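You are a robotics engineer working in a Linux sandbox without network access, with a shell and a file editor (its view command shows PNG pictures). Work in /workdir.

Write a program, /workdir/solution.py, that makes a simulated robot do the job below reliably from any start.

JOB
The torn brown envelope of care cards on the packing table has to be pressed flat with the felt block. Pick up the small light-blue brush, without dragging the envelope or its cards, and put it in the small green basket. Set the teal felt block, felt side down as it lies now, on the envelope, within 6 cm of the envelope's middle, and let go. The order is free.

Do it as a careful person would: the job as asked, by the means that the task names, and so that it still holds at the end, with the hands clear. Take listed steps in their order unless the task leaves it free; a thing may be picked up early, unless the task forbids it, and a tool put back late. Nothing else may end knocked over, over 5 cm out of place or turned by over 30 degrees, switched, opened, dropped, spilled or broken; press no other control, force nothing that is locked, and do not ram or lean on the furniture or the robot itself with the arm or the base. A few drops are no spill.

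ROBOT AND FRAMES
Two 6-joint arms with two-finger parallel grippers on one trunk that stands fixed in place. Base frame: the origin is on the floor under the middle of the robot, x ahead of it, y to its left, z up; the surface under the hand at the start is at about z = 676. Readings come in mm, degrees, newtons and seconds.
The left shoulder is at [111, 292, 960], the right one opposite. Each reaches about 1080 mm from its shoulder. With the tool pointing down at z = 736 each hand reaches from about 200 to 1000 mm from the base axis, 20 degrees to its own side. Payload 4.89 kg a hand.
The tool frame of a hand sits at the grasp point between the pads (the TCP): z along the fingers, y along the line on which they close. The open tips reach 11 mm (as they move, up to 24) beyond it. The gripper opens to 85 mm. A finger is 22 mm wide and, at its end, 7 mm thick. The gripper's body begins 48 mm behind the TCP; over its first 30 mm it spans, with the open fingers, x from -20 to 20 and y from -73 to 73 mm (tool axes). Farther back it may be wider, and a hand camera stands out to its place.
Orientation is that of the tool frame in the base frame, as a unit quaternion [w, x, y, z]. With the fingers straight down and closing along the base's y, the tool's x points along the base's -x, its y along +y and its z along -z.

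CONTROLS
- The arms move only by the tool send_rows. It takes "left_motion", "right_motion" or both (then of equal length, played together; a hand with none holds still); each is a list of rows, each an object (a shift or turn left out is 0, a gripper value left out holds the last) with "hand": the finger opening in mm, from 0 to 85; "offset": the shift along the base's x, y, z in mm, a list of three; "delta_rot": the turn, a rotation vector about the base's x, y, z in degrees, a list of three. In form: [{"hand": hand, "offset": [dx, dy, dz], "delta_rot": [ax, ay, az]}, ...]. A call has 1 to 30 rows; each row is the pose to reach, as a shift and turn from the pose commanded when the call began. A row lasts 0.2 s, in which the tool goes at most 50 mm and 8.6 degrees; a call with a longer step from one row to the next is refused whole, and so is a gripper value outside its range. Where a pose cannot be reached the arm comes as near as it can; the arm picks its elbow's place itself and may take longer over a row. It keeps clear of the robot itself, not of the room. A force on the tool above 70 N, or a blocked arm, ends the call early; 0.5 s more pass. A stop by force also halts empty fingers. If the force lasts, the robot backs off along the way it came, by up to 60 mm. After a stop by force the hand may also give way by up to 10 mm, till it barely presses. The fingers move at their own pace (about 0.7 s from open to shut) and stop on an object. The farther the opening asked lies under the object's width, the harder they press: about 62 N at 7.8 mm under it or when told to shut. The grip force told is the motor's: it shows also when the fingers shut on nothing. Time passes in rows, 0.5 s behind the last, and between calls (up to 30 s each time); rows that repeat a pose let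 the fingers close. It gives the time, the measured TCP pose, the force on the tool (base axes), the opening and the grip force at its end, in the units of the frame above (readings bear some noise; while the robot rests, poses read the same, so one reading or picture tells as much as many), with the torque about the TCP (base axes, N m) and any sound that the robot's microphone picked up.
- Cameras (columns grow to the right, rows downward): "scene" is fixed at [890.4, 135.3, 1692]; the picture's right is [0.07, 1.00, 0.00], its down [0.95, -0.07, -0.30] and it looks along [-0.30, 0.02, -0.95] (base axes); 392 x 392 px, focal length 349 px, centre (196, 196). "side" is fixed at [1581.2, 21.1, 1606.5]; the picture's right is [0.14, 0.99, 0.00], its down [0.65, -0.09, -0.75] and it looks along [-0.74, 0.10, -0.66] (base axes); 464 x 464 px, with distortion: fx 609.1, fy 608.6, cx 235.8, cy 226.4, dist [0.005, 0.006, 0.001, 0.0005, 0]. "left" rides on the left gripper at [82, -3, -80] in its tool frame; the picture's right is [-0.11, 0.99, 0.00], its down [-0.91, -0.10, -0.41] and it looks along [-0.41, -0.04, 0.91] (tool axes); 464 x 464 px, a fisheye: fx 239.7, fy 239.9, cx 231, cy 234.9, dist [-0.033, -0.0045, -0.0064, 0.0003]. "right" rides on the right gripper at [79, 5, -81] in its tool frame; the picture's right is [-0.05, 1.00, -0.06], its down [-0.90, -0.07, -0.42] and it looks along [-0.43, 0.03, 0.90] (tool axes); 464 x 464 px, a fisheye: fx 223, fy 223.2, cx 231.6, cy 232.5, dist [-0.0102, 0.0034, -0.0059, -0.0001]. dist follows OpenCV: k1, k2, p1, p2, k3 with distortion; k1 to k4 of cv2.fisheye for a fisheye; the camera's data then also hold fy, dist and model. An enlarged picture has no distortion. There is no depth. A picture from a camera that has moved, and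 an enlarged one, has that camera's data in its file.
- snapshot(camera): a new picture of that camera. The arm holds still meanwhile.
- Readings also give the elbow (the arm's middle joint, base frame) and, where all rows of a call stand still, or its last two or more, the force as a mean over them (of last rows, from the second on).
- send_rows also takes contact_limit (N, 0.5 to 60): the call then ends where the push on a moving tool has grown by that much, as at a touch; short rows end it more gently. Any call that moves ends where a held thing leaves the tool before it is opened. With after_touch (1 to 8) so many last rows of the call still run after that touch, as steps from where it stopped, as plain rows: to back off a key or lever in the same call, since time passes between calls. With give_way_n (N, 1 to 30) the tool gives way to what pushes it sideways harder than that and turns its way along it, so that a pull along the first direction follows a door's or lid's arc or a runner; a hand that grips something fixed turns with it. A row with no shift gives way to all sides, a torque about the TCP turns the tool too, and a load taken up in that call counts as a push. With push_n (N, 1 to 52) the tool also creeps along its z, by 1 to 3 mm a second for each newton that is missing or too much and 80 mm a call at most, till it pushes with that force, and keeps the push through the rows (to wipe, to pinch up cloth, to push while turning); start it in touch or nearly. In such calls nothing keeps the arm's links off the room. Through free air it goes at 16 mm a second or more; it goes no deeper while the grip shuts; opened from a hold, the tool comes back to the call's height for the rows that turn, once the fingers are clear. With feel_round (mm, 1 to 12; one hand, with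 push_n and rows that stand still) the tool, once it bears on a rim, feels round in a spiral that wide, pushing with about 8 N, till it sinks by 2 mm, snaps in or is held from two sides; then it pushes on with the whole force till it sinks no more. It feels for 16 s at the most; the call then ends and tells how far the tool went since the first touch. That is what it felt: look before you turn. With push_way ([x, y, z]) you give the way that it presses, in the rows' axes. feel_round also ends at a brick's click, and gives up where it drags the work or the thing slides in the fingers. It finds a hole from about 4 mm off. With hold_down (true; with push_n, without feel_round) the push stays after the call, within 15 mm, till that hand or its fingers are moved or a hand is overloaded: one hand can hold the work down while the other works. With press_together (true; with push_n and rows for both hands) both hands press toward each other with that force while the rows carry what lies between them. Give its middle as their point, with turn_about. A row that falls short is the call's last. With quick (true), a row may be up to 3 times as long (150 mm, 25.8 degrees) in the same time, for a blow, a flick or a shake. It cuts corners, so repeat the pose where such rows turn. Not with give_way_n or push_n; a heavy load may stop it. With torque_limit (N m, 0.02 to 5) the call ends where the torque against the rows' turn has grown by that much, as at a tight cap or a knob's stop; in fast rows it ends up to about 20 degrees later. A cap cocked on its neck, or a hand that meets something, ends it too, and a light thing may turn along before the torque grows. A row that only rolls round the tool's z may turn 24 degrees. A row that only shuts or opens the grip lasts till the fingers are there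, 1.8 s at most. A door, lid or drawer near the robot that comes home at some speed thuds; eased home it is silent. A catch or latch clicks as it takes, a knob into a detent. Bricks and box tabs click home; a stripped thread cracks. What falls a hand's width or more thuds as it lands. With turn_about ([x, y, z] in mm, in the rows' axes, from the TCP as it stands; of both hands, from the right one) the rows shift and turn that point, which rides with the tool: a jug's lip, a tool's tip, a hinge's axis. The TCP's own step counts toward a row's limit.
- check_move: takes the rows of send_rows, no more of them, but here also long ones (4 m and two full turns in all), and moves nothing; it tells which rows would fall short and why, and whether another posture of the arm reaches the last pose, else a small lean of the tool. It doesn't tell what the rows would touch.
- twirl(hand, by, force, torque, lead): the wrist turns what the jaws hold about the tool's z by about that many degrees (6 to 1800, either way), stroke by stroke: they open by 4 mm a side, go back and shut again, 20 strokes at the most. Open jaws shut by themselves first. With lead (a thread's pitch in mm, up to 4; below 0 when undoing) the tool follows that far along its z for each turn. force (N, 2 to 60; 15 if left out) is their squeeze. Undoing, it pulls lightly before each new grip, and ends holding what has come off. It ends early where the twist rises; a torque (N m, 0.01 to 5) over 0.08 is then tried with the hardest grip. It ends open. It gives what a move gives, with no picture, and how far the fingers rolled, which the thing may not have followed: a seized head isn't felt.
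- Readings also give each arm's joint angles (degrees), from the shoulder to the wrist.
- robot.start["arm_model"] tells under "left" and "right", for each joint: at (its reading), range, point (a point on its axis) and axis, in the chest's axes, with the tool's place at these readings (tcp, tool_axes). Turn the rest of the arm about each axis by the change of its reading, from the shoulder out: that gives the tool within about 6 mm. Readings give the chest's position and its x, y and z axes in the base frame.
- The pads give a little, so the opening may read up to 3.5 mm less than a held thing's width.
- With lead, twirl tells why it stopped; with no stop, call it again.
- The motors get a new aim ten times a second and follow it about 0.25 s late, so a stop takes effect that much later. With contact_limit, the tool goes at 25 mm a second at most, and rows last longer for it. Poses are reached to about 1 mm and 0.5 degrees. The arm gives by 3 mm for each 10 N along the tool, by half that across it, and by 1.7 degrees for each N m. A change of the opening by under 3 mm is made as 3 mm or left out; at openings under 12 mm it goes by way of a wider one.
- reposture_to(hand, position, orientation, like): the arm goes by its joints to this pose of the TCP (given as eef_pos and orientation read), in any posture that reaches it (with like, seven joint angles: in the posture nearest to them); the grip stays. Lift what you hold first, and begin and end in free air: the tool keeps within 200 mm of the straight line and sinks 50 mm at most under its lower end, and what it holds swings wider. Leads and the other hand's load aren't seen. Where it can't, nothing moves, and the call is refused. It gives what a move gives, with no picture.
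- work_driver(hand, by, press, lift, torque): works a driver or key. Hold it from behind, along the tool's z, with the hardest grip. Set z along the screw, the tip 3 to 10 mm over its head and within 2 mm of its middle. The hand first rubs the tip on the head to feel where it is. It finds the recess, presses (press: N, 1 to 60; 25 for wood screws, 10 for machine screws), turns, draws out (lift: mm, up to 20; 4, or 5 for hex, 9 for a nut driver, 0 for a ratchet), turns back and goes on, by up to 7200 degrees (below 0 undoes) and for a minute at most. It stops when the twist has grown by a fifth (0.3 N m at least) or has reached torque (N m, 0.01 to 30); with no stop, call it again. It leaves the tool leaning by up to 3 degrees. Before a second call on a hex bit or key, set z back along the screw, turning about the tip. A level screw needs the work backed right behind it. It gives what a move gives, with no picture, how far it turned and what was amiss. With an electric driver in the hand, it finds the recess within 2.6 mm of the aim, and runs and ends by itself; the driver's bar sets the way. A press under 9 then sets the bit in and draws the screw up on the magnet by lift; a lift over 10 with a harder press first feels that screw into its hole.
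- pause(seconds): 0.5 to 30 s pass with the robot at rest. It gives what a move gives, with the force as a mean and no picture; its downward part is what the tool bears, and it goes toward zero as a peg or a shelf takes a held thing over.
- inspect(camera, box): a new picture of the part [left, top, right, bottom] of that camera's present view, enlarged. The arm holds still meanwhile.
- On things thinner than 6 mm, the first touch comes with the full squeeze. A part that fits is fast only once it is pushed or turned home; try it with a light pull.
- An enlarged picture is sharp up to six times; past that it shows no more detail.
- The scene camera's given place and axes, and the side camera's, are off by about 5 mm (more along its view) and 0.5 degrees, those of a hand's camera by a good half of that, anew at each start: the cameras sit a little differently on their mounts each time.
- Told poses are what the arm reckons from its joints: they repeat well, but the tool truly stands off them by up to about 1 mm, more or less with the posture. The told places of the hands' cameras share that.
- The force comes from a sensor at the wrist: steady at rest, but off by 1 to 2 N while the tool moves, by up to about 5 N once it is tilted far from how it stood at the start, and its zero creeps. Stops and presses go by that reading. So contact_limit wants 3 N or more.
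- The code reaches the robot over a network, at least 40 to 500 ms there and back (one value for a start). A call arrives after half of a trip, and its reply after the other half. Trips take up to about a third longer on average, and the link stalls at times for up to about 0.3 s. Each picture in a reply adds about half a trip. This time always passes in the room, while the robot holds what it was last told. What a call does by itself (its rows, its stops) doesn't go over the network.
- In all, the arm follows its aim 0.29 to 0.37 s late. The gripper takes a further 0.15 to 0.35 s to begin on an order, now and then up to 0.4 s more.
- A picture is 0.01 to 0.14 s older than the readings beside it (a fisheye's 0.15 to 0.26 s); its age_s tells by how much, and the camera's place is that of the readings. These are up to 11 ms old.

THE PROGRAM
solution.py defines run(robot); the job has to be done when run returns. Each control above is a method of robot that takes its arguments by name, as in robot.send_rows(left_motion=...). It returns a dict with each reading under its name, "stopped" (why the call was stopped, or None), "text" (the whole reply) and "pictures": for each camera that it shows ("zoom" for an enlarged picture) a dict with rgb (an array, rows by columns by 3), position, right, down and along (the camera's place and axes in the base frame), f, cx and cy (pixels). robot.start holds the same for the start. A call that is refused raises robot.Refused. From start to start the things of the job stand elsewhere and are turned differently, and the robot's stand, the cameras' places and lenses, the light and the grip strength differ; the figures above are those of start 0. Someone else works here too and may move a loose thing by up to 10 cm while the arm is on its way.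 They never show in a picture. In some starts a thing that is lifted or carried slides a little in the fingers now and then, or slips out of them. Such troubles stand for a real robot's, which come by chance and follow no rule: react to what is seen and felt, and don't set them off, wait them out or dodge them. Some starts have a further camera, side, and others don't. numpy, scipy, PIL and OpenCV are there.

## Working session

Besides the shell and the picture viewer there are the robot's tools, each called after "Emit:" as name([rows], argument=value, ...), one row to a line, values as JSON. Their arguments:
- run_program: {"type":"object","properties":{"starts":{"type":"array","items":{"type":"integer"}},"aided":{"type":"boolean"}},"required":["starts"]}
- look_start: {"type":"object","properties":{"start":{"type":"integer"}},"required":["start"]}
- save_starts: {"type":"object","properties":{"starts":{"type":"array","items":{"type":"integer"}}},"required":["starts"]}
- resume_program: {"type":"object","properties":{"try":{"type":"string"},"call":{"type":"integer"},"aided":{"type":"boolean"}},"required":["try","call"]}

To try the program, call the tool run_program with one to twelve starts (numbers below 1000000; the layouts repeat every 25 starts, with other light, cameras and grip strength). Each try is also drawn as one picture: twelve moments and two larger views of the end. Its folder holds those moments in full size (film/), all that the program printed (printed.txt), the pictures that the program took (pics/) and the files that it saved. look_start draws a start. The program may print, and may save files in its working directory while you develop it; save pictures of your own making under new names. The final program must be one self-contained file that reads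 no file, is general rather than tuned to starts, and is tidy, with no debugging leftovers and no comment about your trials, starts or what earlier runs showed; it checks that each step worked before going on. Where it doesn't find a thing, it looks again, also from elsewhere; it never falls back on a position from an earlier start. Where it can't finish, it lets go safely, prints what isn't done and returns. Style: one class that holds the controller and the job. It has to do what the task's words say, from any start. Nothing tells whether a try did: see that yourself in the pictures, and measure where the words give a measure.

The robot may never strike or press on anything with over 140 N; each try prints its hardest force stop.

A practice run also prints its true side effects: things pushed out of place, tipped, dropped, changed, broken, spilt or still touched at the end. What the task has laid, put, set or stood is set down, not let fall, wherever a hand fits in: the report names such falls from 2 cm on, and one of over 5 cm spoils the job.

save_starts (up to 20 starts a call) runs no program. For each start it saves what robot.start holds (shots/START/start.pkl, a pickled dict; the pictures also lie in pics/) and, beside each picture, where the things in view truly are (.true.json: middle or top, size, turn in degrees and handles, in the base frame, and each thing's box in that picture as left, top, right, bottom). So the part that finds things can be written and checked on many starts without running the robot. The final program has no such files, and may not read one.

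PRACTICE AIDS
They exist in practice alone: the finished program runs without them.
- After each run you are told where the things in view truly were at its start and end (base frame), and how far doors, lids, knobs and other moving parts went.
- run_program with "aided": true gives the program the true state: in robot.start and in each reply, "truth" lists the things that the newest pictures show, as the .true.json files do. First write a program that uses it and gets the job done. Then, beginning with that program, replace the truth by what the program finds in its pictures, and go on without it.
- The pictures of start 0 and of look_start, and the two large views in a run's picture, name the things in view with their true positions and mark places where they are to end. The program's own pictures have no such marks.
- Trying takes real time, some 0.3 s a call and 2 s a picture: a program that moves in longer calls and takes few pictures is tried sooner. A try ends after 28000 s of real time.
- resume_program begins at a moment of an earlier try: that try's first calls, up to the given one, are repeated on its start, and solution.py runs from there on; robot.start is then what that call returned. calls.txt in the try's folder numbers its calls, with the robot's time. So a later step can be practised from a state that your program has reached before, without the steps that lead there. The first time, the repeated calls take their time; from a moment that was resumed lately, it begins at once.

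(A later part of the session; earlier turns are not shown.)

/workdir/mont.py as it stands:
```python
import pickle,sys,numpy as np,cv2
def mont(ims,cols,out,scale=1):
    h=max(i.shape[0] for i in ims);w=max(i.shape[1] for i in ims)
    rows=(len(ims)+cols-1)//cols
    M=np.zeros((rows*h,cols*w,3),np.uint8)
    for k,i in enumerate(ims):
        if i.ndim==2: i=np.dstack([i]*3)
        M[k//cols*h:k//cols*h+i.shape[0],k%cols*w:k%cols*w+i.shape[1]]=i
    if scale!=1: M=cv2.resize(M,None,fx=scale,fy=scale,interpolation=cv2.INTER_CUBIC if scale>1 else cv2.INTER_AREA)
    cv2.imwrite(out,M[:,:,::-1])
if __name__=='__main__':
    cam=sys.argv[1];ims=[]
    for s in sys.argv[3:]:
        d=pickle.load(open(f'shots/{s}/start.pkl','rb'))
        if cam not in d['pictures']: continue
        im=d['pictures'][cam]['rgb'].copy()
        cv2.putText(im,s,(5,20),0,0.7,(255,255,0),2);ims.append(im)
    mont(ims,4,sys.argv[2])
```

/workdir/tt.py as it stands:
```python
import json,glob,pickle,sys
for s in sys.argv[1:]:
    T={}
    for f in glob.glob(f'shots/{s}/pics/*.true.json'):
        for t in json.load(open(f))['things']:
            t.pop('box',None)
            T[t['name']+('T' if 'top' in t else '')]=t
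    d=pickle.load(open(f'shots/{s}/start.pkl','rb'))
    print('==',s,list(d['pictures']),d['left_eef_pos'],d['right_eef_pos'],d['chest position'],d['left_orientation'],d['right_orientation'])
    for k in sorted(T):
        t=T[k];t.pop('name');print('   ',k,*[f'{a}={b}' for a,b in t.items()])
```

```bash
cd /workdir; python3 tt.py $(seq 15 25) 28 53 78 | sed 's/\.0\b//g' | grep -v -e basketT -e roller -e pillow | cut -c1-130; python3 mont.py scene pics/m_scene.png $(seq 15 25) 28 53 78
```

```text
== 15 ['scene', 'right', 'left', 'side'] [539.4, 154.1, 1053.1] [516.3, -219, 1107.8] [-0.2, -0.1, 959.8] [0, 0, 1, 0] [-0.001, 0,
    small blue brush centre=[1031, -50, 776] size=[122, 38, 38] yaw=17 tilt=1 foot_top_z=[755, 796]
    small green basket centre=[631, -221, 788] size=[194, 153, 61] yaw=88 tilt=0 foot_top_z=[757, 819]
    teal felt block centre=[536, 120, 777] size=[103, 38, 40] yaw=174 tilt=0 foot_top_z=[757, 797]
    torn brown envelope centre=[980, 7, 759] corners=[[867, 93, 758], [861, -85, 758], [1119, -88, 758], [1119, 103, 757]] top_z=7
== 16 ['scene', 'right', 'left', 'side'] [584.8, 116, 1033] [590.8, -428.4, 1086.2] [-0, -0.1, 960] [0, 0, 1, 0] [0, 0.001, 1, 0]
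    small blue brush centre=[935, -110, 759] size=[127, 40, 40] yaw=17 tilt=1 foot_top_z=[737, 781]
    small green basket centre=[542, -273, 769] size=[184, 145, 58] yaw=87 tilt=0 foot_top_z=[740, 798]
    teal felt block centre=[617, -75, 757] size=[107, 39, 35] yaw=-143 tilt=0 foot_top_z=[740, 775]
    torn brown envelope centre=[885, -53, 742] corners=[[776, 32, 741], [768, -142, 741], [1020, -148, 740], [1023, 39, 740]] top_
== 17 ['scene', 'right', 'left', 'side'] [547.2, 120.8, 1104.6] [622.9, -369.5, 1134.3] [0, -0.1, 960] [0, 0, 1, 0] [0, 0, 1, 0]
    small blue brush centre=[944, -151, 793] size=[127, 40, 40] yaw=14 tilt=1 foot_top_z=[772, 815]
    small green basket centre=[529, -302, 805] size=[194, 153, 61] yaw=84 tilt=0 foot_top_z=[774, 836]
    teal felt block centre=[671, 1, 793] size=[115, 42, 37] yaw=-93 tilt=0 foot_top_z=[774, 811]
    torn brown envelope centre=[895, -90, 777] corners=[[786, 3, 775], [769, -177, 775], [1030, -195, 775], [1042, -1, 774]] top_z
== 18 ['scene', 'right', 'left', 'side'] [532.3, 177.4, 1147.3] [594.6, -455.7, 1081.1] [0.1, 0.1, 960.1] [0.001, 0.001, 1, 0] [-0
    clear tape roll centre=[554, -768, 787] size=[103, 103, 48] yaw=80 tilt=0 foot_top_z=[763, 811]
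    small blue brush centre=[950, -121, 782] size=[126, 40, 40] yaw=14 tilt=1 foot_top_z=[760, 803]
    small green basket centre=[538, -271, 794] size=[200, 158, 63] yaw=84 tilt=0 foot_top_z=[763, 826]
    teal felt block centre=[459, -32, 780] size=[112, 41, 35] yaw=-131 tilt=0 foot_top_z=[763, 798]
    torn brown envelope centre=[901, -60, 765] corners=[[793, 32, 764], [777, -146, 764], [1036, -164, 763], [1047, 28, 763]] top_
== 19 ['scene', 'right', 'left', 'side'] [669.1, 429.2, 1056.5] [606.6, -151.3, 1052.3] [0, -0.1, 960.1] [-0.001, -0.003, 1, -0.00
    small blue brush centre=[879, 122, 711] size=[109, 34, 34] yaw=24 tilt=1 foot_top_z=[693, 730]
    small green basket centre=[531, -77, 722] size=[171, 135, 54] yaw=94 tilt=0 foot_top_z=[695, 749]
    teal felt block centre=[286, 272, 711] size=[104, 38, 32] yaw=46 tilt=0 foot_top_z=[695, 727]
    torn brown envelope centre=[825, 170, 697] corners=[[713, 235, 696], [727, 73, 695], [962, 97, 695], [942, 272, 695]] top_z=70
== 20 ['scene', 'right', 'left', 'side'] [528, 188.8, 999.1] [588.2, -313.2, 991.8] [-0.2, -0, 960] [0.002, 0.001, 1, -0.001] [0, 
    clear tape roll centre=[598, -603, 703] size=[94, 94, 42] yaw=57 tilt=0 foot_top_z=[682, 724]
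    small blue brush centre=[901, 19, 698] size=[107, 33, 34] yaw=20 tilt=1 foot_top_z=[680, 716]
    small green basket centre=[551, -154, 710] size=[174, 137, 55] yaw=91 tilt=0 foot_top_z=[682, 737]
    teal felt block centre=[335, 92, 699] size=[96, 35, 35] yaw=133 tilt=0 foot_top_z=[682, 717]
    torn brown envelope centre=[852, 68, 684] corners=[[747, 139, 683], [750, -20, 683], [981, -11, 682], [972, 161, 682]] top_z=6
== 21 ['scene', 'right', 'left', 'side'] [497.1, 258, 1085.5] [573.2, -182.4, 1094.7] [0.1, 0.1, 959.9] [0, 0, 1, -0.001] [0.001, 
    small blue brush centre=[962, 53, 789] size=[127, 40, 40] yaw=16 tilt=1 foot_top_z=[768, 811]
    small green basket centre=[549, -117, 801] size=[197, 156, 62] yaw=87 tilt=0 foot_top_z=[770, 832]
    teal felt block centre=[359, 187, 790] size=[120, 44, 39] yaw=-56 tilt=0 foot_top_z=[770, 809]
    torn brown envelope centre=[910, 113, 772] corners=[[795, 202, 771], [786, 20, 771], [1051, 13, 770], [1054, 209, 770]] top_z=
== 22 ['scene', 'right', 'left', 'side'] [628.2, 145, 1013.7] [595.9, -332.1, 942.7] [0, 0, 959.9] [0, 0, 1, 0] [0, 0, 1, 0]
== 23 ['scene', 'right', 'left', 'side'] [574.4, 200, 1032.3] [532.7, -350.8, 1012.8] [0.1, 0.2, 959.9] [0, 0, 1, 0] [-0.001, 0, 1
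    small blue brush centre=[934, -33, 682] size=[109, 34, 34] yaw=20 tilt=1 foot_top_z=[663, 700]
    small green basket centre=[589, -206, 692] size=[166, 131, 52] yaw=91 tilt=0 foot_top_z=[666, 718]
    teal felt block centre=[423, -86, 681] size=[105, 39, 32] yaw=-12 tilt=0 foot_top_z=[666, 697]
    torn brown envelope centre=[886, 15, 667] corners=[[781, 85, 666], [785, -73, 666], [1013, -62, 666], [1004, 107, 666]] top_z=
== 24 ['scene', 'right', 'left', 'side'] [651.8, 242.3, 960.8] [569.4, -206.8, 927.3] [-0.1, -0.2, 959.9] [0, 0, 1, 0] [0, 0, 1, 0
    care card centre=[926, 102, 659] corners=[[857, 148, 658], [859, 52, 658], [996, 56, 658], [993, 151, 658]] top_z=661 own_corn
    small blue brush centre=[949, 37, 675] size=[117, 37, 37] yaw=18 tilt=1 foot_top_z=[655, 694]
    small green basket centre=[599, -120, 683] size=[163, 128, 51] yaw=89 tilt=0 foot_top_z=[657, 708]
    teal felt block centre=[697, 141, 674] size=[101, 37, 35] yaw=-47 tilt=0 foot_top_z=[657, 692]
    torn brown envelope centre=[902, 86, 659] corners=[[802, 160, 658], [799, 4, 658], [1026, 4, 657], [1023, 173, 657]] top_z=665
== 25 ['scene', 'right', 'left', 'side'] [524.1, 321.7, 1016.8] [638.6, -188.1, 1019.2] [0.1, 0, 960.1] [0, 0, 1, 0] [0, 0, 1, 0]
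    clear tape roll centre=[644, -490, 698] size=[95, 95, 44] yaw=60 tilt=0 foot_top_z=[676, 719]
    small blue brush centre=[940, 124, 694] size=[123, 39, 39] yaw=21 tilt=1 foot_top_z=[673, 715]
    small green basket centre=[594, -55, 703] size=[171, 135, 54] yaw=92 tilt=0 foot_top_z=[676, 730]
    teal felt block centre=[494, 358, 692] size=[93, 34, 32] yaw=-68 tilt=0 foot_top_z=[676, 708]
    torn brown envelope centre=[890, 172, 678] corners=[[785, 240, 677], [791, 82, 676], [1020, 95, 676], [1009, 266, 676]] top_z=
== 28 ['scene', 'right', 'left', 'side'] [620.2, 303.5, 959] [630.9, -287.5, 1048.8] [-0.1, -0, 960.1] [0, 0, 1, 0] [0, 0, 1, 0]
    small blue brush centre=[1049, 39, 695] size=[106, 33, 33] yaw=17 tilt=1 foot_top_z=[677, 713]
    small green basket centre=[694, -112, 706] size=[170, 134, 54] yaw=88 tilt=0 foot_top_z=[679, 733]
    teal felt block centre=[594, 102, 696] size=[97, 36, 33] yaw=93 tilt=0 foot_top_z=[679, 713]
    torn brown envelope centre=[1003, 90, 681] corners=[[904, 166, 680], [898, 9, 680], [1127, 5, 679], [1128, 175, 679]] top_z=68
== 53 ['scene', 'right', 'left', 'side'] [641.3, 250.5, 1033.2] [533.2, -173, 980] [0, 0.2, 959.9] [0.001, 0.001, 1, 0] [0, 0, 1, 
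    small blue brush centre=[1049, 39, 695] size=[106, 33, 33] yaw=17 tilt=1 foot_top_z=[677, 713]
    small green basket centre=[694, -112, 706] size=[170, 134, 54] yaw=87 tilt=0 foot_top_z=[679, 733]
    teal felt block centre=[594, 102, 696] size=[97, 36, 33] yaw=93 tilt=0 foot_top_z=[679, 713]
    torn brown envelope centre=[1003, 90, 681] corners=[[904, 166, 680], [898, 9, 680], [1127, 5, 679], [1128, 175, 679]] top_z=68
== 78 ['scene', 'right', 'left', 'side'] [556.2, 297.8, 947.5] [628.2, -314.8, 970.7] [0.1, 0.1, 960.2] [0, 0, 1, 0] [0, 0, 1, 0]
    clear tape roll centre=[681, -594, 700] size=[90, 90, 42] yaw=85 tilt=0 foot_top_z=[679, 721]
    empty tape core centre=[812, -622, 702] size=[81, 81, 47] yaw=88 tilt=0 foot_top_z=[679, 726]
    small blue brush centre=[1049, 39, 695] size=[106, 33, 33] yaw=17 tilt=1 foot_top_z=[677, 713]
    small green basket centre=[694, -112, 706] size=[170, 134, 54] yaw=88 tilt=0 foot_top_z=[679, 733]
    teal felt block centre=[594, 102, 696] size=[97, 36, 33] yaw=93 tilt=0 foot_top_z=[679, 713]
    torn brown envelope centre=[1003, 90, 681] corners=[[904, 166, 680], [898, 9, 680], [1127, 5, 679], [1128, 175, 679]] top_z=68
```

View /workdir/pics/m_scene.png

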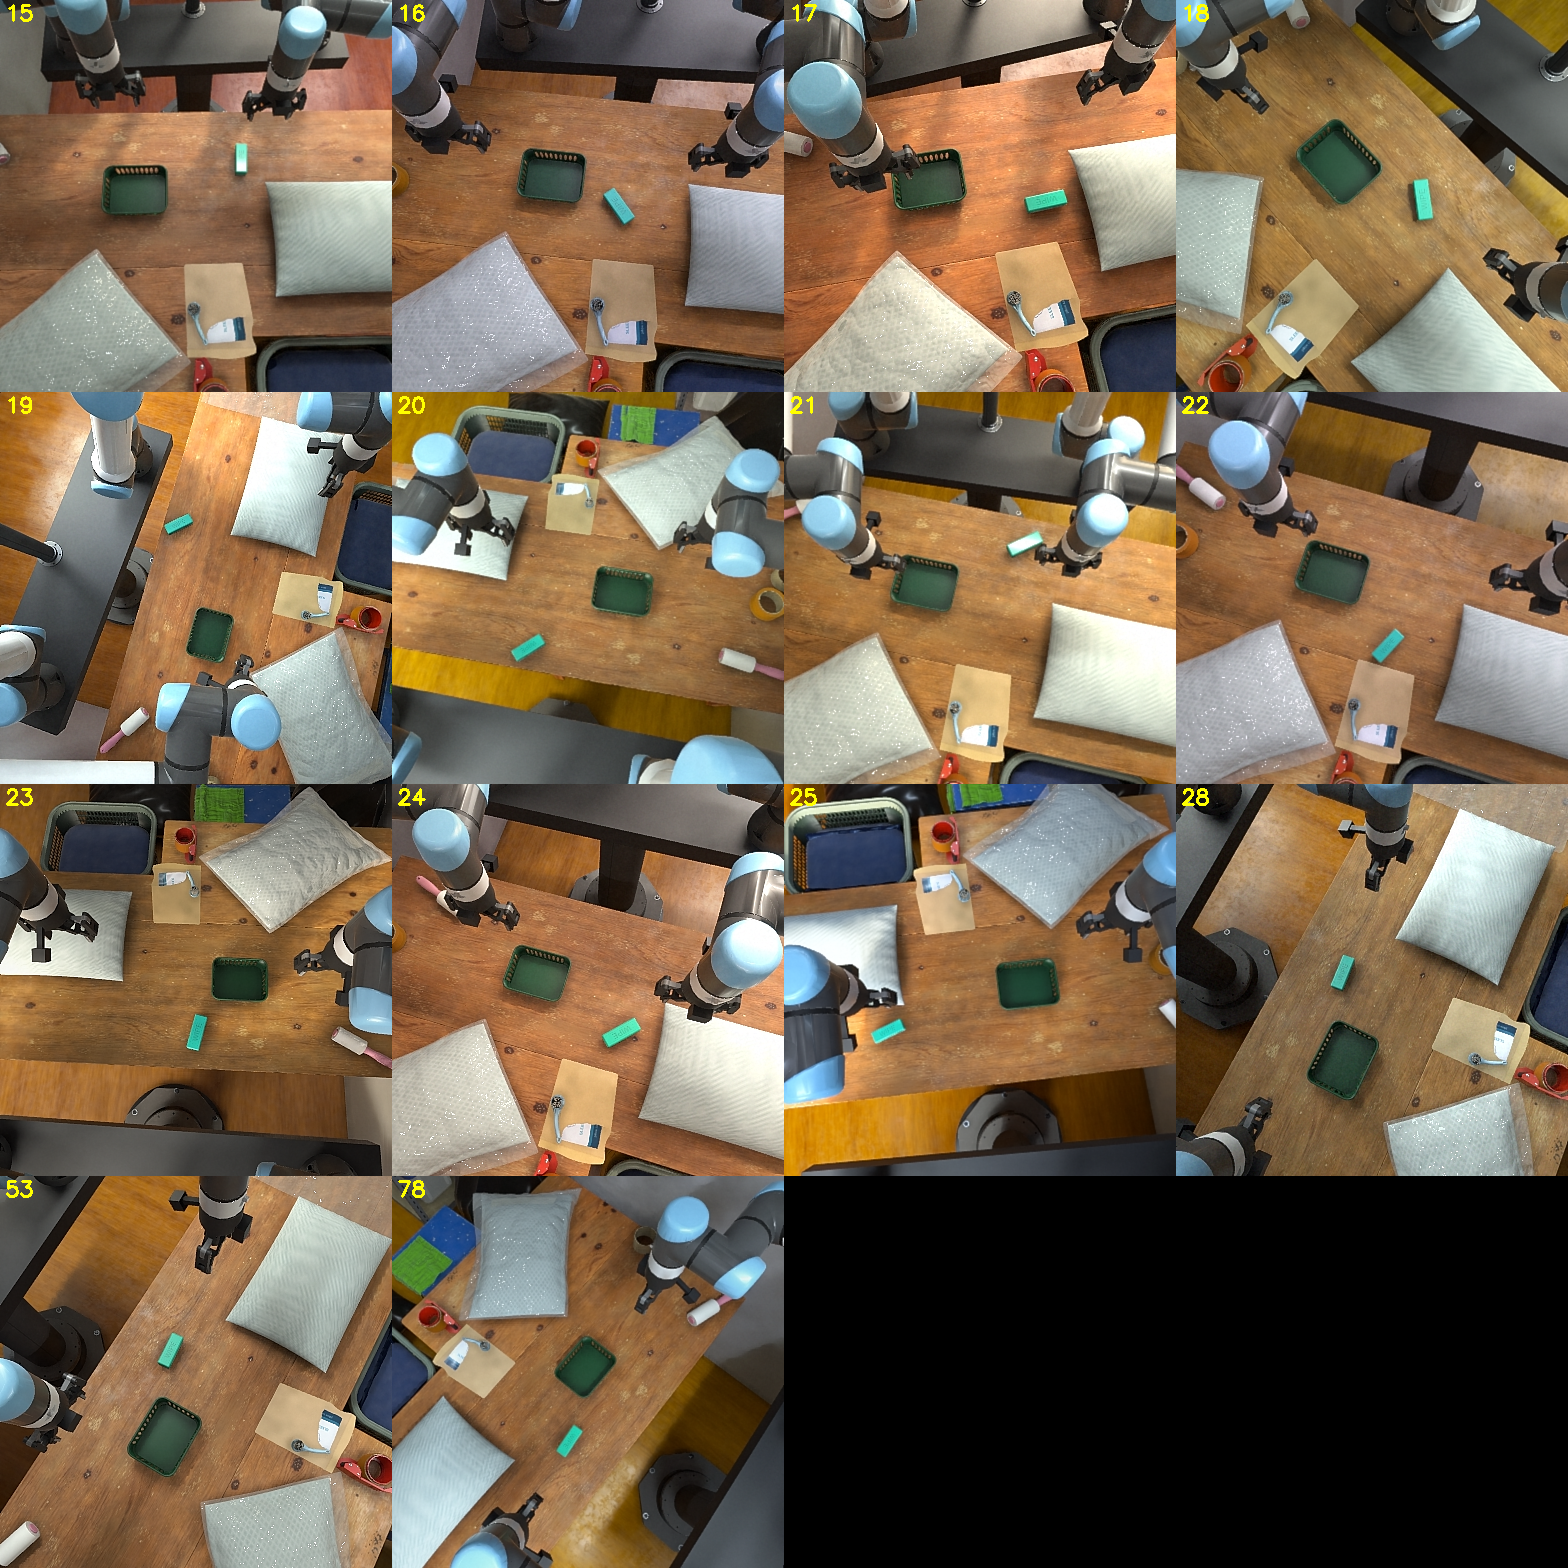

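```bash
cd /workdir; ls shots/22 shots/22/pics; cat > solution.py <<'E'
import numpy as np, pickle, cv2
from scipy.spatial.transform import Rotation as Rot
def quatR(q): return Rot.from_quat([q[1],q[2],q[3],q[0]]).as_matrix()
def proj(p,P):
    v=np.asarray(P,float)-p['position']; x,y,z=v@p['right'],v@p['down'],v@p['along']
    if p.get('model')=='fisheye':
        r=np.hypot(x,y);t=np.arctan2(r,z);k=p['dist'];td=t*(1+k[0]*t**2+k[1]*t**4+k[2]*t**6+k[3]*t**8);x,y=x*td/r,y*td/r
    else: x,y=x/z,y/z
    return np.array([p['f']*x+p['cx'],p.get('fy',p['f'])*y+p['cy']])
def run(robot):
    s=robot.start; T={t['name']:t for t in s['truth']}
    print(T)
    b=np.array(T['small blue brush']['centre'])
    cur={'p':np.array(s['left_eef_pos']),'R':quatR(s['left_orientation'])}
    def go(p,R):
        d=p-cur['p'];rv=np.degrees(Rot.from_matrix(R@cur['R'].T).as_rotvec())
        n=int(max(np.linalg.norm(d)/40,np.linalg.norm(rv)/7))+1
        rows=[{'offset':list(d*(i+1)/n),'delta_rot':list(rv*(i+1)/n)} for i in range(n)]
        c=robot.check_move(left_motion=rows);print('CHECK',{k:v for k,v in c.items() if k not in('pictures','truth')})
        r=robot.send_rows(left_motion=rows);cur['p']=p;cur['R']=R
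        print(r['text'],list(r),list(r['pictures']));return r
    for cam in ('scene','side'):
        u=proj(s['pictures'][cam],b)
        r=robot.inspect(camera=cam,box=[int(u[0]-40),int(u[1]-40),int(u[0]+40),int(u[1]+40)])
        print(u,r['text'],{k:(v if k!='rgb' else v.shape) for k,v in r['pictures']['zoom'].items()})
    R0=np.diag([-1.,1,-1])
    for off,tilt,yaw in (([-80,0,120],0,0),([-70,0,40],20,0),([-50,90,30],40,-70)):
        R=Rot.from_euler('z',yaw,degrees=True).as_matrix()@Rot.from_euler('y',-tilt,degrees=True).as_matrix()@R0
        go(b+off,R)
        r=robot.snapshot(camera='left');print(r['text']);p=r['pictures']['left']
        u=proj(p,b)
        r=robot.inspect(camera='left',box=[int(u[0]-80),int(u[1]-80),int(u[0]+80),int(u[1]+80)])
        print(u,r['text'],{k:(v if k!='rgb' else v.shape) for k,v in r['pictures']['zoom'].items()})
    c=robot.check_move(left_motion=[{'offset':[100,0,0]},{'offset':[400,0,0]}]);print('CHECK',{k:v for k,v in c.items() if k not in('pictures','truth')})
E
```

```text
shots/22:
pics
start.pkl

shots/22/pics:
000_left.json
000_left.png
000_right.json
000_right.png
000_scene.json
000_scene.png
000_side.json
000_side.png
```

Emit:
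run_program(starts=[0], aided=true)

```text
start 0: the program ran to its end; ended at 11 s after 15 calls; force stops 0; side effects: block lies mostly off the cloth; picture: runs/003_start0/film.png
truly, at the start (base frame, mm): small blue brush middle [940.0, 124.0, 694.0], turned 21.0 degrees; small green basket top [594.0, -55.0, 680.0], turned 92.0 degrees; teal felt block middle [494.0, 358.0, 692.0], turned -68.0 degrees; torn brown envelope middle [890.0, 172.0, 678.0]; bare quilted pillow middle [712.0, 546.0, 722.0]; small green basket middle [594.0, -55.0, 703.0], turned 92.0 degrees
truly, at the end (base frame, mm): small blue brush middle [940.0, 124.0, 694.0], turned 21.0 degrees; small green basket top [594.0, -55.0, 680.0], turned 92.0 degrees; teal felt block middle [494.0, 358.0, 692.0], turned -68.0 degrees; torn brown envelope middle [890.0, 172.0, 678.0]; care card middle [906.0, 184.0, 679.0], its own corners [[982.0, 147.0, 678.0], [968.0, 243.0, 677.0], [830.0, 222.0, 678.0], [845.0, 126.0, 677.0]], 100% lying open; care card middle [912.0, 186.0, 678.0], its own corners [[987.0, 146.0, 678.0], [975.0, 243.0, 677.0], [837.0, 226.0, 677.0], [849.0, 129.0, 676.0]], 100% lying open; care card middle [914.0, 188.0, 677.0], its own corners [[987.0, 146.0, 676.0], [979.0, 243.0, 676.0], [841.0, 231.0, 676.0], [849.0, 134.0, 676.0]], 100% lying open; tape roller middle [1034.0, 130.0, 704.0], turned to -0.0 degrees (shut 0.0, open 360.0); red tape dispenser middle [1087.0, 153.0, 704.0], turned 92.0 degrees; tape drum middle [1106.0, 160.0, 706.0], turned to -0.0 degrees (shut 0.0, open 360.0); thin tape roll middle [1106.0, 160.0, 702.0], turned 92.0 degrees; small green basket middle [594.0, -55.0, 703.0], turned 92.0 degrees; bare quilted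 pillow middle [712.0, 546.0, 722.0]; navy cloth middle [1160.0, 508.0, 547.0], its own corners [[1301.0, 315.0, 556.0], [1299.0, 707.0, 556.0], [1006.0, 700.0, 561.0], [1015.0, 307.0, 571.0]], 65% lying open
truly, parts that move: tape drum turns from 0 (shut) to 360 (open) degrees: -0 at the start, -0 to -0 on the way, -0 at the end; tape roller turns from 0 (shut) to 360 (open) degrees: -0 at the start, -0 to -0 on the way, -0 at the end
ight_grip_width', 'right_grasp_force', 'right_joint angles', 'right_elbow', "left joints allow a turn about the tool's z of", 'chest position', 'chest axes', 'truth', 'pictures'] []
taken
[253.52718712 311.77214798] 2.21 times; it has an f, cx and cy of its own {'position': array([766.2, 120.3, 783.1]), 'right': array([0.103 , 0.9939, 0.0392]), 'down': array([ 0.7128, -0.1012,  0.6941]), 'along': array([ 0.6938, -0.0435, -0.7188]), 'f': 530.9, 'cx': 162.3, 'cy': 9.0, 'age_s': 0.231, 'rgb': (464, 464, 3)}
CHECK {'stopped': None, 'text': 'every row is in reach', 'every row is in reach': ''}
t: 10.6
left_eef_pos: [889.8, 214.2, 723.8]
left_orientation: [0.28, 0.54, 0.769, -0.196]
left_ft_force: [-1.5, 1.1, -0.8]
left_moment: [-0.16, -0.22, 0.1]
left_grip_width: 85.1
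left_grasp_force: 0.1
left_joint angles: [-5.5, 63.2, 0.0, 69.0, 144.0, 51.5, -71.4]
left_elbow: [438.1, 449.9, 1151.9]
right_eef_pos: [544.1, -133.6, 977.2]
right_orientation: [0.0, -0.001, 1.0, 0.001]
right_ft_force: [0.2, 0.2, -0.1]
right_moment: [-0.02, 0.02, 0.01]
right_grip_width: 85.1
right_grasp_force: 0.0
right_joint angles: [16.8, 11.8, 0.0, 101.8, 113.6, 89.9, 16.7]
right_elbow: [140.9, -387.9, 1376.0]
left joints allow a turn about the tool's z of: [100.0, -240.0]
chest position: [0.0, -0.0, 960.1]
chest axes: [[1.0, 0.0001, -0.0001], [-0.0001, 1.0, 0.0], [0.0001, 0.0, 1.0]] ['stopped', 'text', 't', 'left_eef_pos', 'left_orientation', 'left_ft_force', 'left_moment', 'left_grip_width', 'left_grasp_force', 'left_joint angles', 'left_elbow', 'right_eef_pos', 'right_orientation', 'right_ft_force', 'right_moment', 'right_grip_width', 'right_grasp_force', 'right_joint angles', 'right_elbow', "left joints allow a turn about the tool's z of", 'chest position', 'chest axes', 'truth', 'pictures'] []
taken
[269.68665158 295.64863235] 2.27 times; it has an f, cx and cy of its own {'position': array([847.3, 319.8, 734.3]), 'right': array([0.9624, 0.2612, 0.0746]), 'down': array([ 0.0501, -0.4407,  0.8962]), 'along': array([ 0.2669, -0.8588, -0.4372]), 'f': 545.2, 'cx': 112.9, 'cy': 49.7, 'age_s': 0.235, 'rgb': (464, 464, 3)}
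CHECK {'stopped': None, 'text': 'left hand would fall short: row 2 (row 2: joint 3 at its end (1 is at the shoulder); short by 257.0 mm and 0.0 degrees; no clear posture reaches the last pose from here)', 'left hand would fall short': 'row 2 (row 2: joint 3 at its end (1 is at the shoulder); short by 257.0 mm and 0.0 degrees; no clear posture reaches the last pose from here)'}
```

```bash
cd /workdir; ls runs/003_start0 runs/003_start0/pics; cat runs/003_start0/calls.txt | cut -c1-200; grep -n zoom -i runs/003_start0/printed.txt | head; sed -n 2,3p runs/003_start0/printed.txt; cat > mp.py <<'E'
import sys,cv2
from mont import mont
ims=[]
for f in sys.argv[3:]:
    im=cv2.imread(f)[:,:,::-1].copy();cv2.putText(im,f.split('/')[1][-8:]+' '+f.split('/')[-1][:-4],(3,14),0,0.45,(255,255,0),1);ims.append(im)
mont(ims,int(sys.argv[2]),sys.argv[1])
E
python3 mp.py pics/a.png 4 runs/003_start0/pics/0{0[1-9],1?}*.png
```

```text
runs/003_start0:
calls.txt
film
film.png
pics
printed.txt
solution.py

runs/003_start0/pics:
000_left.json
000_left.png
000_right.json
000_right.png
000_scene.json
000_scene.png
000_side.json
000_side.png
001_zoom.json
001_zoom.png
002_zoom.json
002_zoom.png
005_left.json
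005_left.png
006_zoom.json
006_zoom.png
010_left.json
010_left.png
011_zoom.json
011_zoom.png
014_left.json
014_left.png
015_zoom.json
015_zoom.png
1 0.1 s inspect
2 0.2 s inspect
3 0.4 s check_move
4 4.5 s send_rows
5 4.6 s snapshot
6 4.8 s inspect
7 4.9 s check_move
8 7.2 s send_rows
9 7.3 s snapshot
10 7.5 s inspect
11 7.6 s check_move
12 10.6 s send_rows
13 10.7 s snapshot
14 10.8 s inspect
15 11.0 s check_move
[193.17608653 324.5605426 ] 4.90 times; it has an f, cx and cy of its own {'position': array([ 890.4,  135.3, 1692. ]), 'right': array([0.0743, 0.9972, 0.    ]), 'down': array([ 0.952 , -0.0709, -0.2978]), 'along': array([-0.297 ,  0.0221, -0.9546]), 'f': 1711.3, 'cx': 210.7, 'cy': -431.2, 'age_s': 0.046, 'rgb': (392, 392, 3)}
[243.92798197 369.48654788] 5.81 times; it has an f, cx and cy of its own {'position': array([1581.2,   21.1, 1606.5]), 'right': array([0.1363, 0.9907, 0.    ]), 'down': array([ 0.6543, -0.09  , -0.7508]), 'along': array([-0.7438,  0.1024, -0.6605]), 'f': 3537.5, 'cx': 190.2, 'cy': -595.9, 'age_s': 0.032, 'rgb': (464, 464, 3)}
```

View /workdir/pics/a.png

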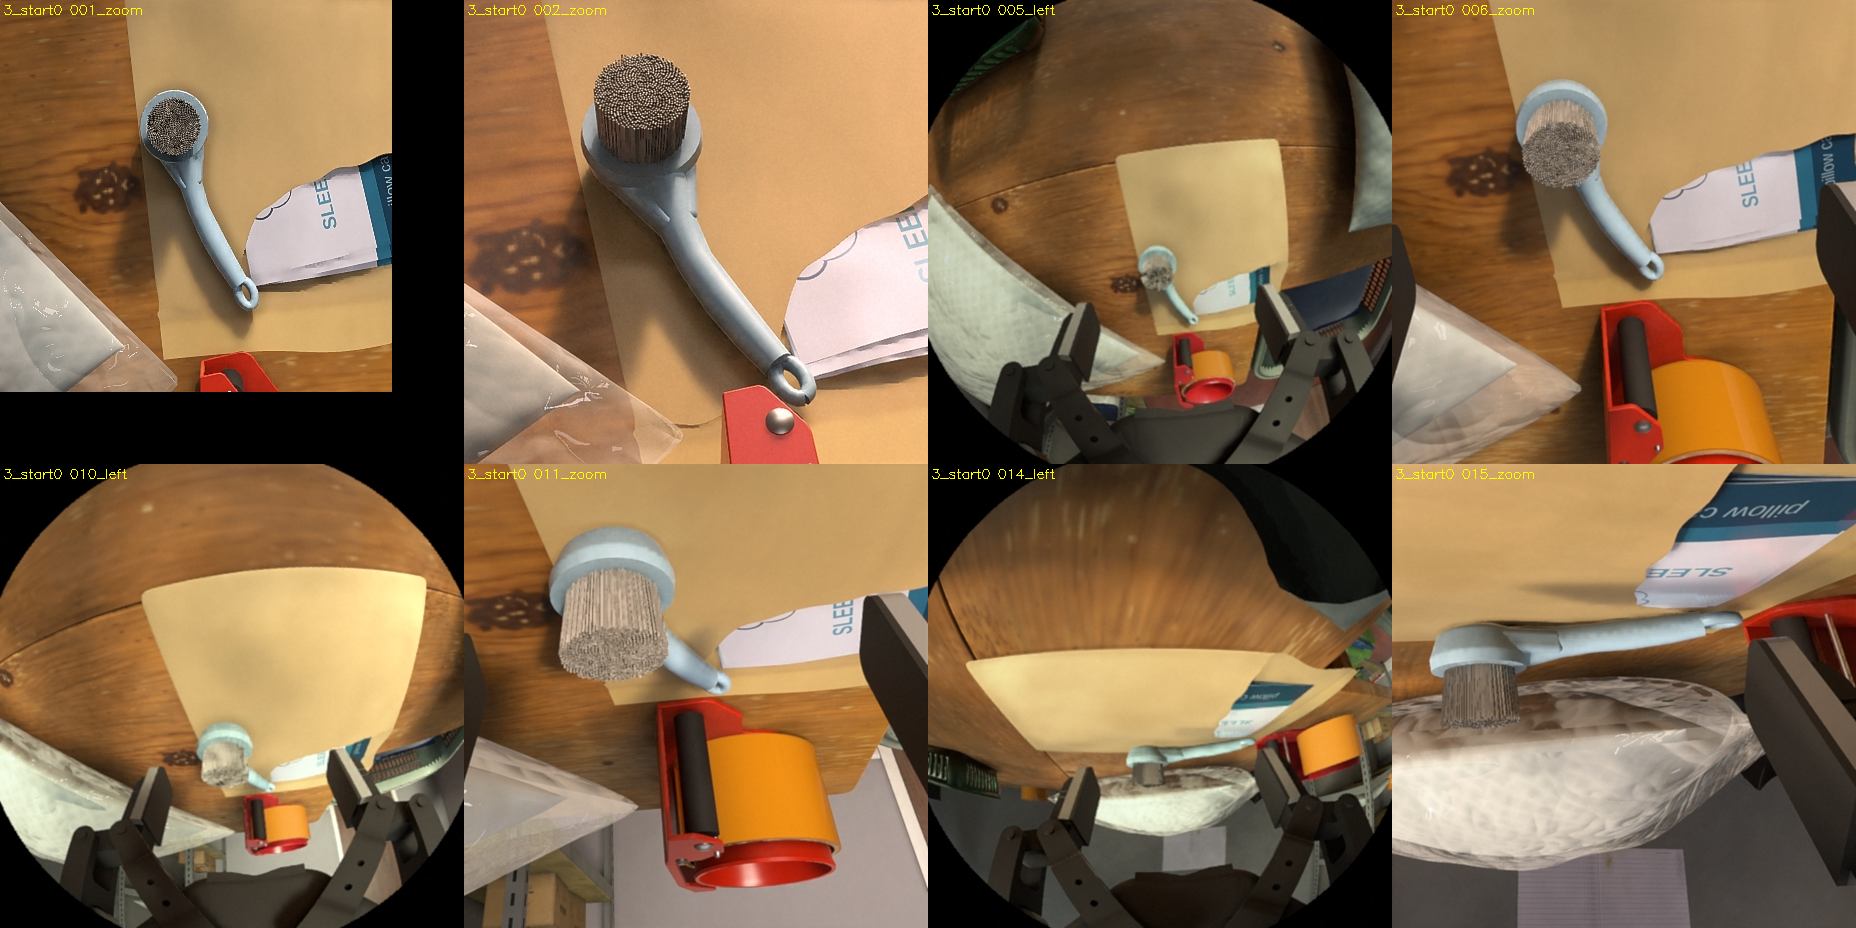

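View /workdir/runs/003_start0/film.png

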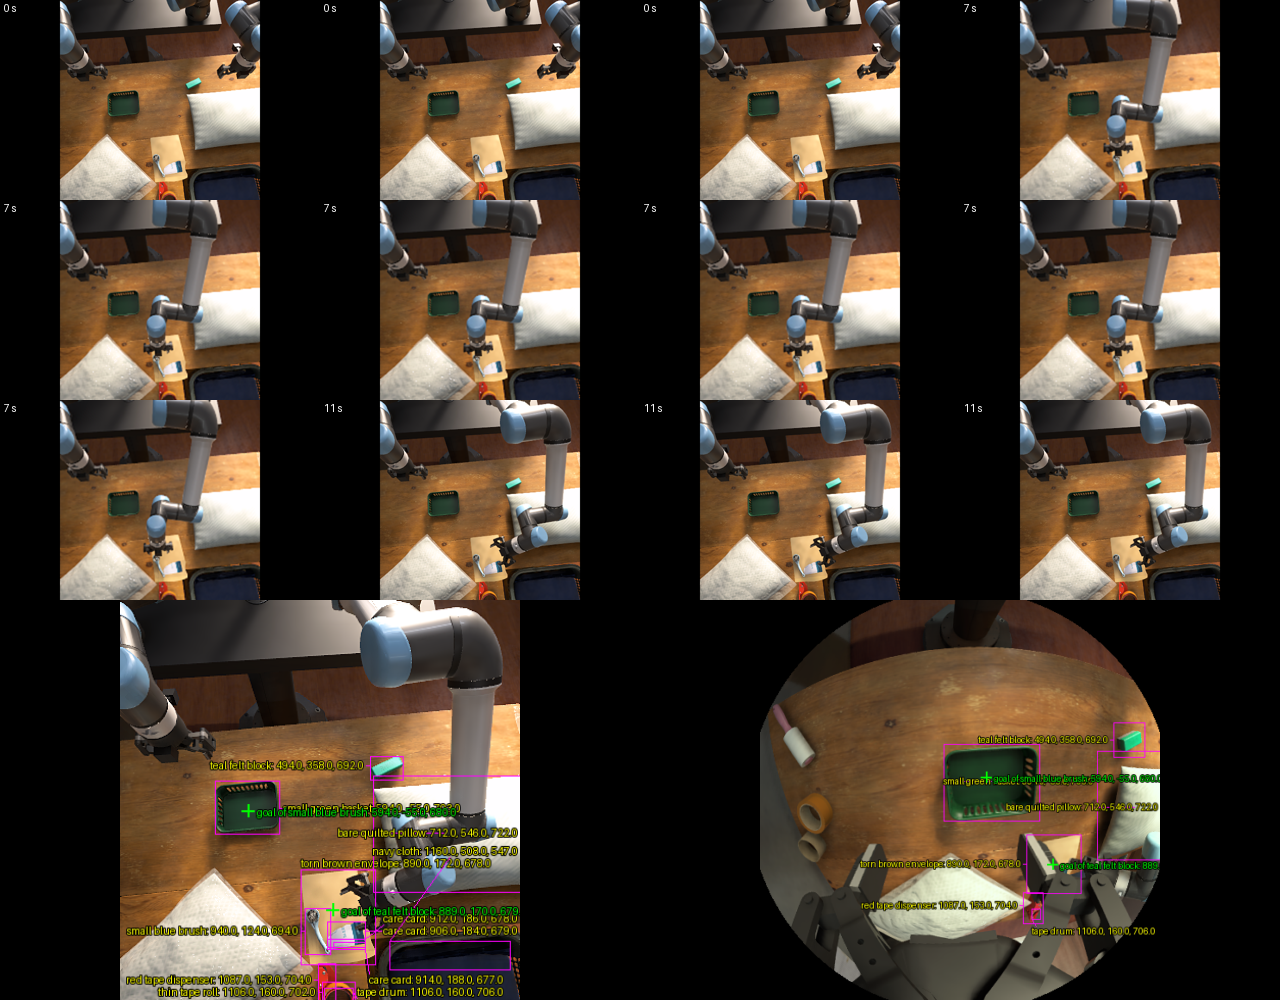

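```bash
cd /workdir; mkdir -p dev; cat > dev/geo.py <<'E'
import numpy as np, cv2, json, glob, pickle
def project(pic, pts):
    v = np.asarray(pts, float) - pic['position']
    x, y, z = v @ pic['right'], v @ pic['down'], v @ pic['along']
    if pic.get('model') == 'fisheye':
        r = np.maximum(np.hypot(x, y), 1e-9); t = np.arctan2(r, z)
        k = pic['dist']; s = t * (1 + t**2 * (k[0] + t**2 * (k[1] + t**2 * (k[2] + t**2 * k[3])))) / r
        ok = t < 1.0
    else:
        ok = z > 1; s = 1 / np.maximum(z, 1)
        if 'dist' in pic:
            r2 = np.minimum((x*x+y*y)*s*s,1); k=pic['dist']; s = s*(1+k[0]*r2+k[1]*r2*r2)
    uv = np.stack([pic['f']*x*s+pic['cx'], pic.get('fy',pic['f'])*y*s+pic['cy']], -1)-0.5
    h,w=pic['rgb'].shape[:2]
    return uv, ok&(uv[...,0]>0)&(uv[...,0]<w-1)&(uv[...,1]>0)&(uv[...,1]<h-1)
def ortho(pic,x0,x1,y0,y1,res,z,img=None):
    X,Y=np.meshgrid(np.arange(x0,x1,res),np.arange(y0,y1,res),indexing='ij')
    uv,ok=project(pic,np.stack([X,Y,np.full(X.shape,z)],-1))
    return cv2.remap(pic['rgb'] if img is None else img,uv.astype(np.float32),None,cv2.INTER_LINEAR),ok
def truth(s):
    T={}
    for f in glob.glob(f'/workdir/shots/{s}/pics/*.true.json'):
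        for t in json.load(open(f))['things']:
            if 'top' not in t: T[t['name'].split()[-1]]=t
    return T
def start(s): return pickle.load(open(f'/workdir/shots/{s}/start.pkl','rb'))
E
cat > dev/sweep.py <<'E'
from geo import *
import itertools,time,os
for s in sorted(map(int,os.listdir('/workdir/shots'))):
    T=truth(s)
    if not T: continue
    d=start(s);zt=T['block']['foot_top_z'][0];t0=time.time()
    P=d['pictures'];F={}
    for c,p in P.items():
        L=np.log(cv2.GaussianBlur(p['rgb'].astype(np.float32),(0,0),1)+8)
        F[c]=np.dstack([L[...,1],((L[...,0]-L[...,2])>0.3)&(L[...,0]>L[...,1])]).astype(np.float32)
    zs=np.arange(560,880,4);S={}
    for z in zs:
        O={}
        for c,p in P.items():
            o,ok=ortho(p,250,1100,-550,550,5,z,F[c]);m=(ok&(o[...,1]>.99)).astype(np.float32)
            m=cv2.erode(m,np.ones((3,3)))
            g=lambda sg:cv2.GaussianBlur(o[...,0]*m,(0,0),sg)/(cv2.GaussianBlur(m,(0,0),sg)+1e-4)
            O[c]=(np.clip(g(1)-g(4),-.08,.08)*m,m)
        for a,b in itertools.combinations(P,2):
            A,ma=O[a];B,mb=O[b]
            S.setdefault((a,b),[]).append((A*B).sum()/np.sqrt((A*A*mb).sum()*(B*B*ma).sum()+1e-3))
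    tot=sum(np.array(v) for v in S.values())/len(S);ns=sum(np.array(v) for k,v in S.items() if 'side' not in k)/3
    print(s,zt,'all',zs[tot.argmax()]-zt,round(tot.max(),2),'noside',zs[ns.argmax()]-zt,round(ns.max(),2),round(ns[abs(zs-zt)>40].max(),2),[(int(zs[np.argmax(v)]-zt),round(float(max(v)),2)) for k,v in S.items() if 'side' not in k],round(time.time()-t0,1))
E
cd dev; python3 sweep.py
```

```text
0 676.0 all 4.0 0.61 noside 4.0 0.67 0.25 [(0, 0.64), (4, 0.72), (4, 0.65)] 0.6
1 697.0 all 3.0 0.56 noside 3.0 0.5 0.17 [(7, 0.54), (11, 0.55), (-9, 0.62)] 0.6
2 696.0 all 0.0 0.57 noside 0.0 0.51 0.19 [(-8, 0.47), (-16, 0.55), (8, 0.73)] 0.6
3 679.0 all 1.0 0.49 noside 1.0 0.53 0.11 [(-3, 0.4), (-3, 0.65), (5, 0.62)] 0.6
4 765.0 all 3.0 0.51 noside -1.0 0.52 0.2 [(-9, 0.42), (11, 0.59), (-5, 0.64)] 0.7
5 700.0 all 4.0 0.62 noside 0.0 0.7 0.27 [(4, 0.6), (8, 0.86), (-4, 0.68)] 0.7
6 753.0 all -1.0 0.6 noside 3.0 0.63 0.18 [(7, 0.65), (-1, 0.57), (-1, 0.69)] 0.6
7 738.0 all 2.0 0.63 noside 10.0 0.6 0.2 [(6, 0.63), (10, 0.62), (10, 0.54)] 0.7
8 698.0 all -2.0 0.69 noside -2.0 0.67 0.2 [(2, 0.74), (-6, 0.61), (-2, 0.67)] 0.6
9 770.0 all -2.0 0.53 noside -6.0 0.49 0.14 [(-14, 0.38), (-6, 0.59), (2, 0.62)] 0.6
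10 683.0 all -3.0 0.61 noside -3.0 0.69 0.18 [(-7, 0.63), (-3, 0.76), (-3, 0.69)] 0.6
11 747.0 all 1.0 0.72 noside 1.0 0.73 0.16 [(5, 0.83), (5, 0.68), (-3, 0.71)] 0.6
12 768.0 all 0.0 0.63 noside 4.0 0.63 0.07 [(0, 0.54), (0, 0.71), (8, 0.69)] 0.6
13 760.0 all 0.0 0.41 noside 8.0 0.32 0.11 [(24, 0.2), (-4, 0.21), (8, 0.65)] 0.6
14 766.0 all 2.0 0.59 noside 2.0 0.51 0.05 [(-10, 0.45), (10, 0.48), (2, 0.77)] 0.6
15 757.0 all 3.0 0.53 noside 7.0 0.55 0.19 [(11, 0.53), (3, 0.55), (7, 0.59)] 0.6
16 740.0 all 4.0 0.47 noside 16.0 0.48 0.12 [(16, 0.58), (16, 0.48), (4, 0.54)] 0.6
17 774.0 all 6.0 0.46 noside 6.0 0.42 0.19 [(18, 0.66), (6, 0.26), (-2, 0.67)] 0.6
18 763.0 all 1.0 0.52 noside -3.0 0.55 0.13 [(-3, 0.49), (-3, 0.74), (-3, 0.42)] 0.6
19 695.0 all 1.0 0.55 noside -3.0 0.66 0.16 [(5, 0.6), (-7, 0.64), (-3, 0.77)] 0.6
20 682.0 all 6.0 0.59 noside 2.0 0.6 0.21 [(6, 0.65), (-2, 0.6), (6, 0.56)] 0.6
21 770.0 all 6.0 0.57 noside 10.0 0.69 0.21 [(10, 0.7), (10, 0.72), (14, 0.68)] 0.6
23 666.0 all -2.0 0.62 noside -2.0 0.7 0.24 [(6, 0.69), (-2, 0.78), (-2, 0.66)] 0.6
24 657.0 all -1.0 0.55 noside 3.0 0.51 0.1 [(-5, 0.46), (-1, 0.53), (7, 0.64)] 0.6
25 676.0 all -4.0 0.49 noside 0.0 0.58 0.2 [(-8, 0.51), (12, 0.64), (0, 0.72)] 0.5
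28 679.0 all -3.0 0.56 noside 5.0 0.55 0.25 [(17, 0.6), (1, 0.56), (5, 0.59)] 0.6
53 679.0 all 5.0 0.49 noside 9.0 0.41 0.16 [(13, 0.54), (17, 0.4), (-3, 0.41)] 0.6
78 679.0 all -3.0 0.52 noside 1.0 0.45 0.06 [(9, 0.58), (1, 0.26), (-3, 0.67)] 0.6
```

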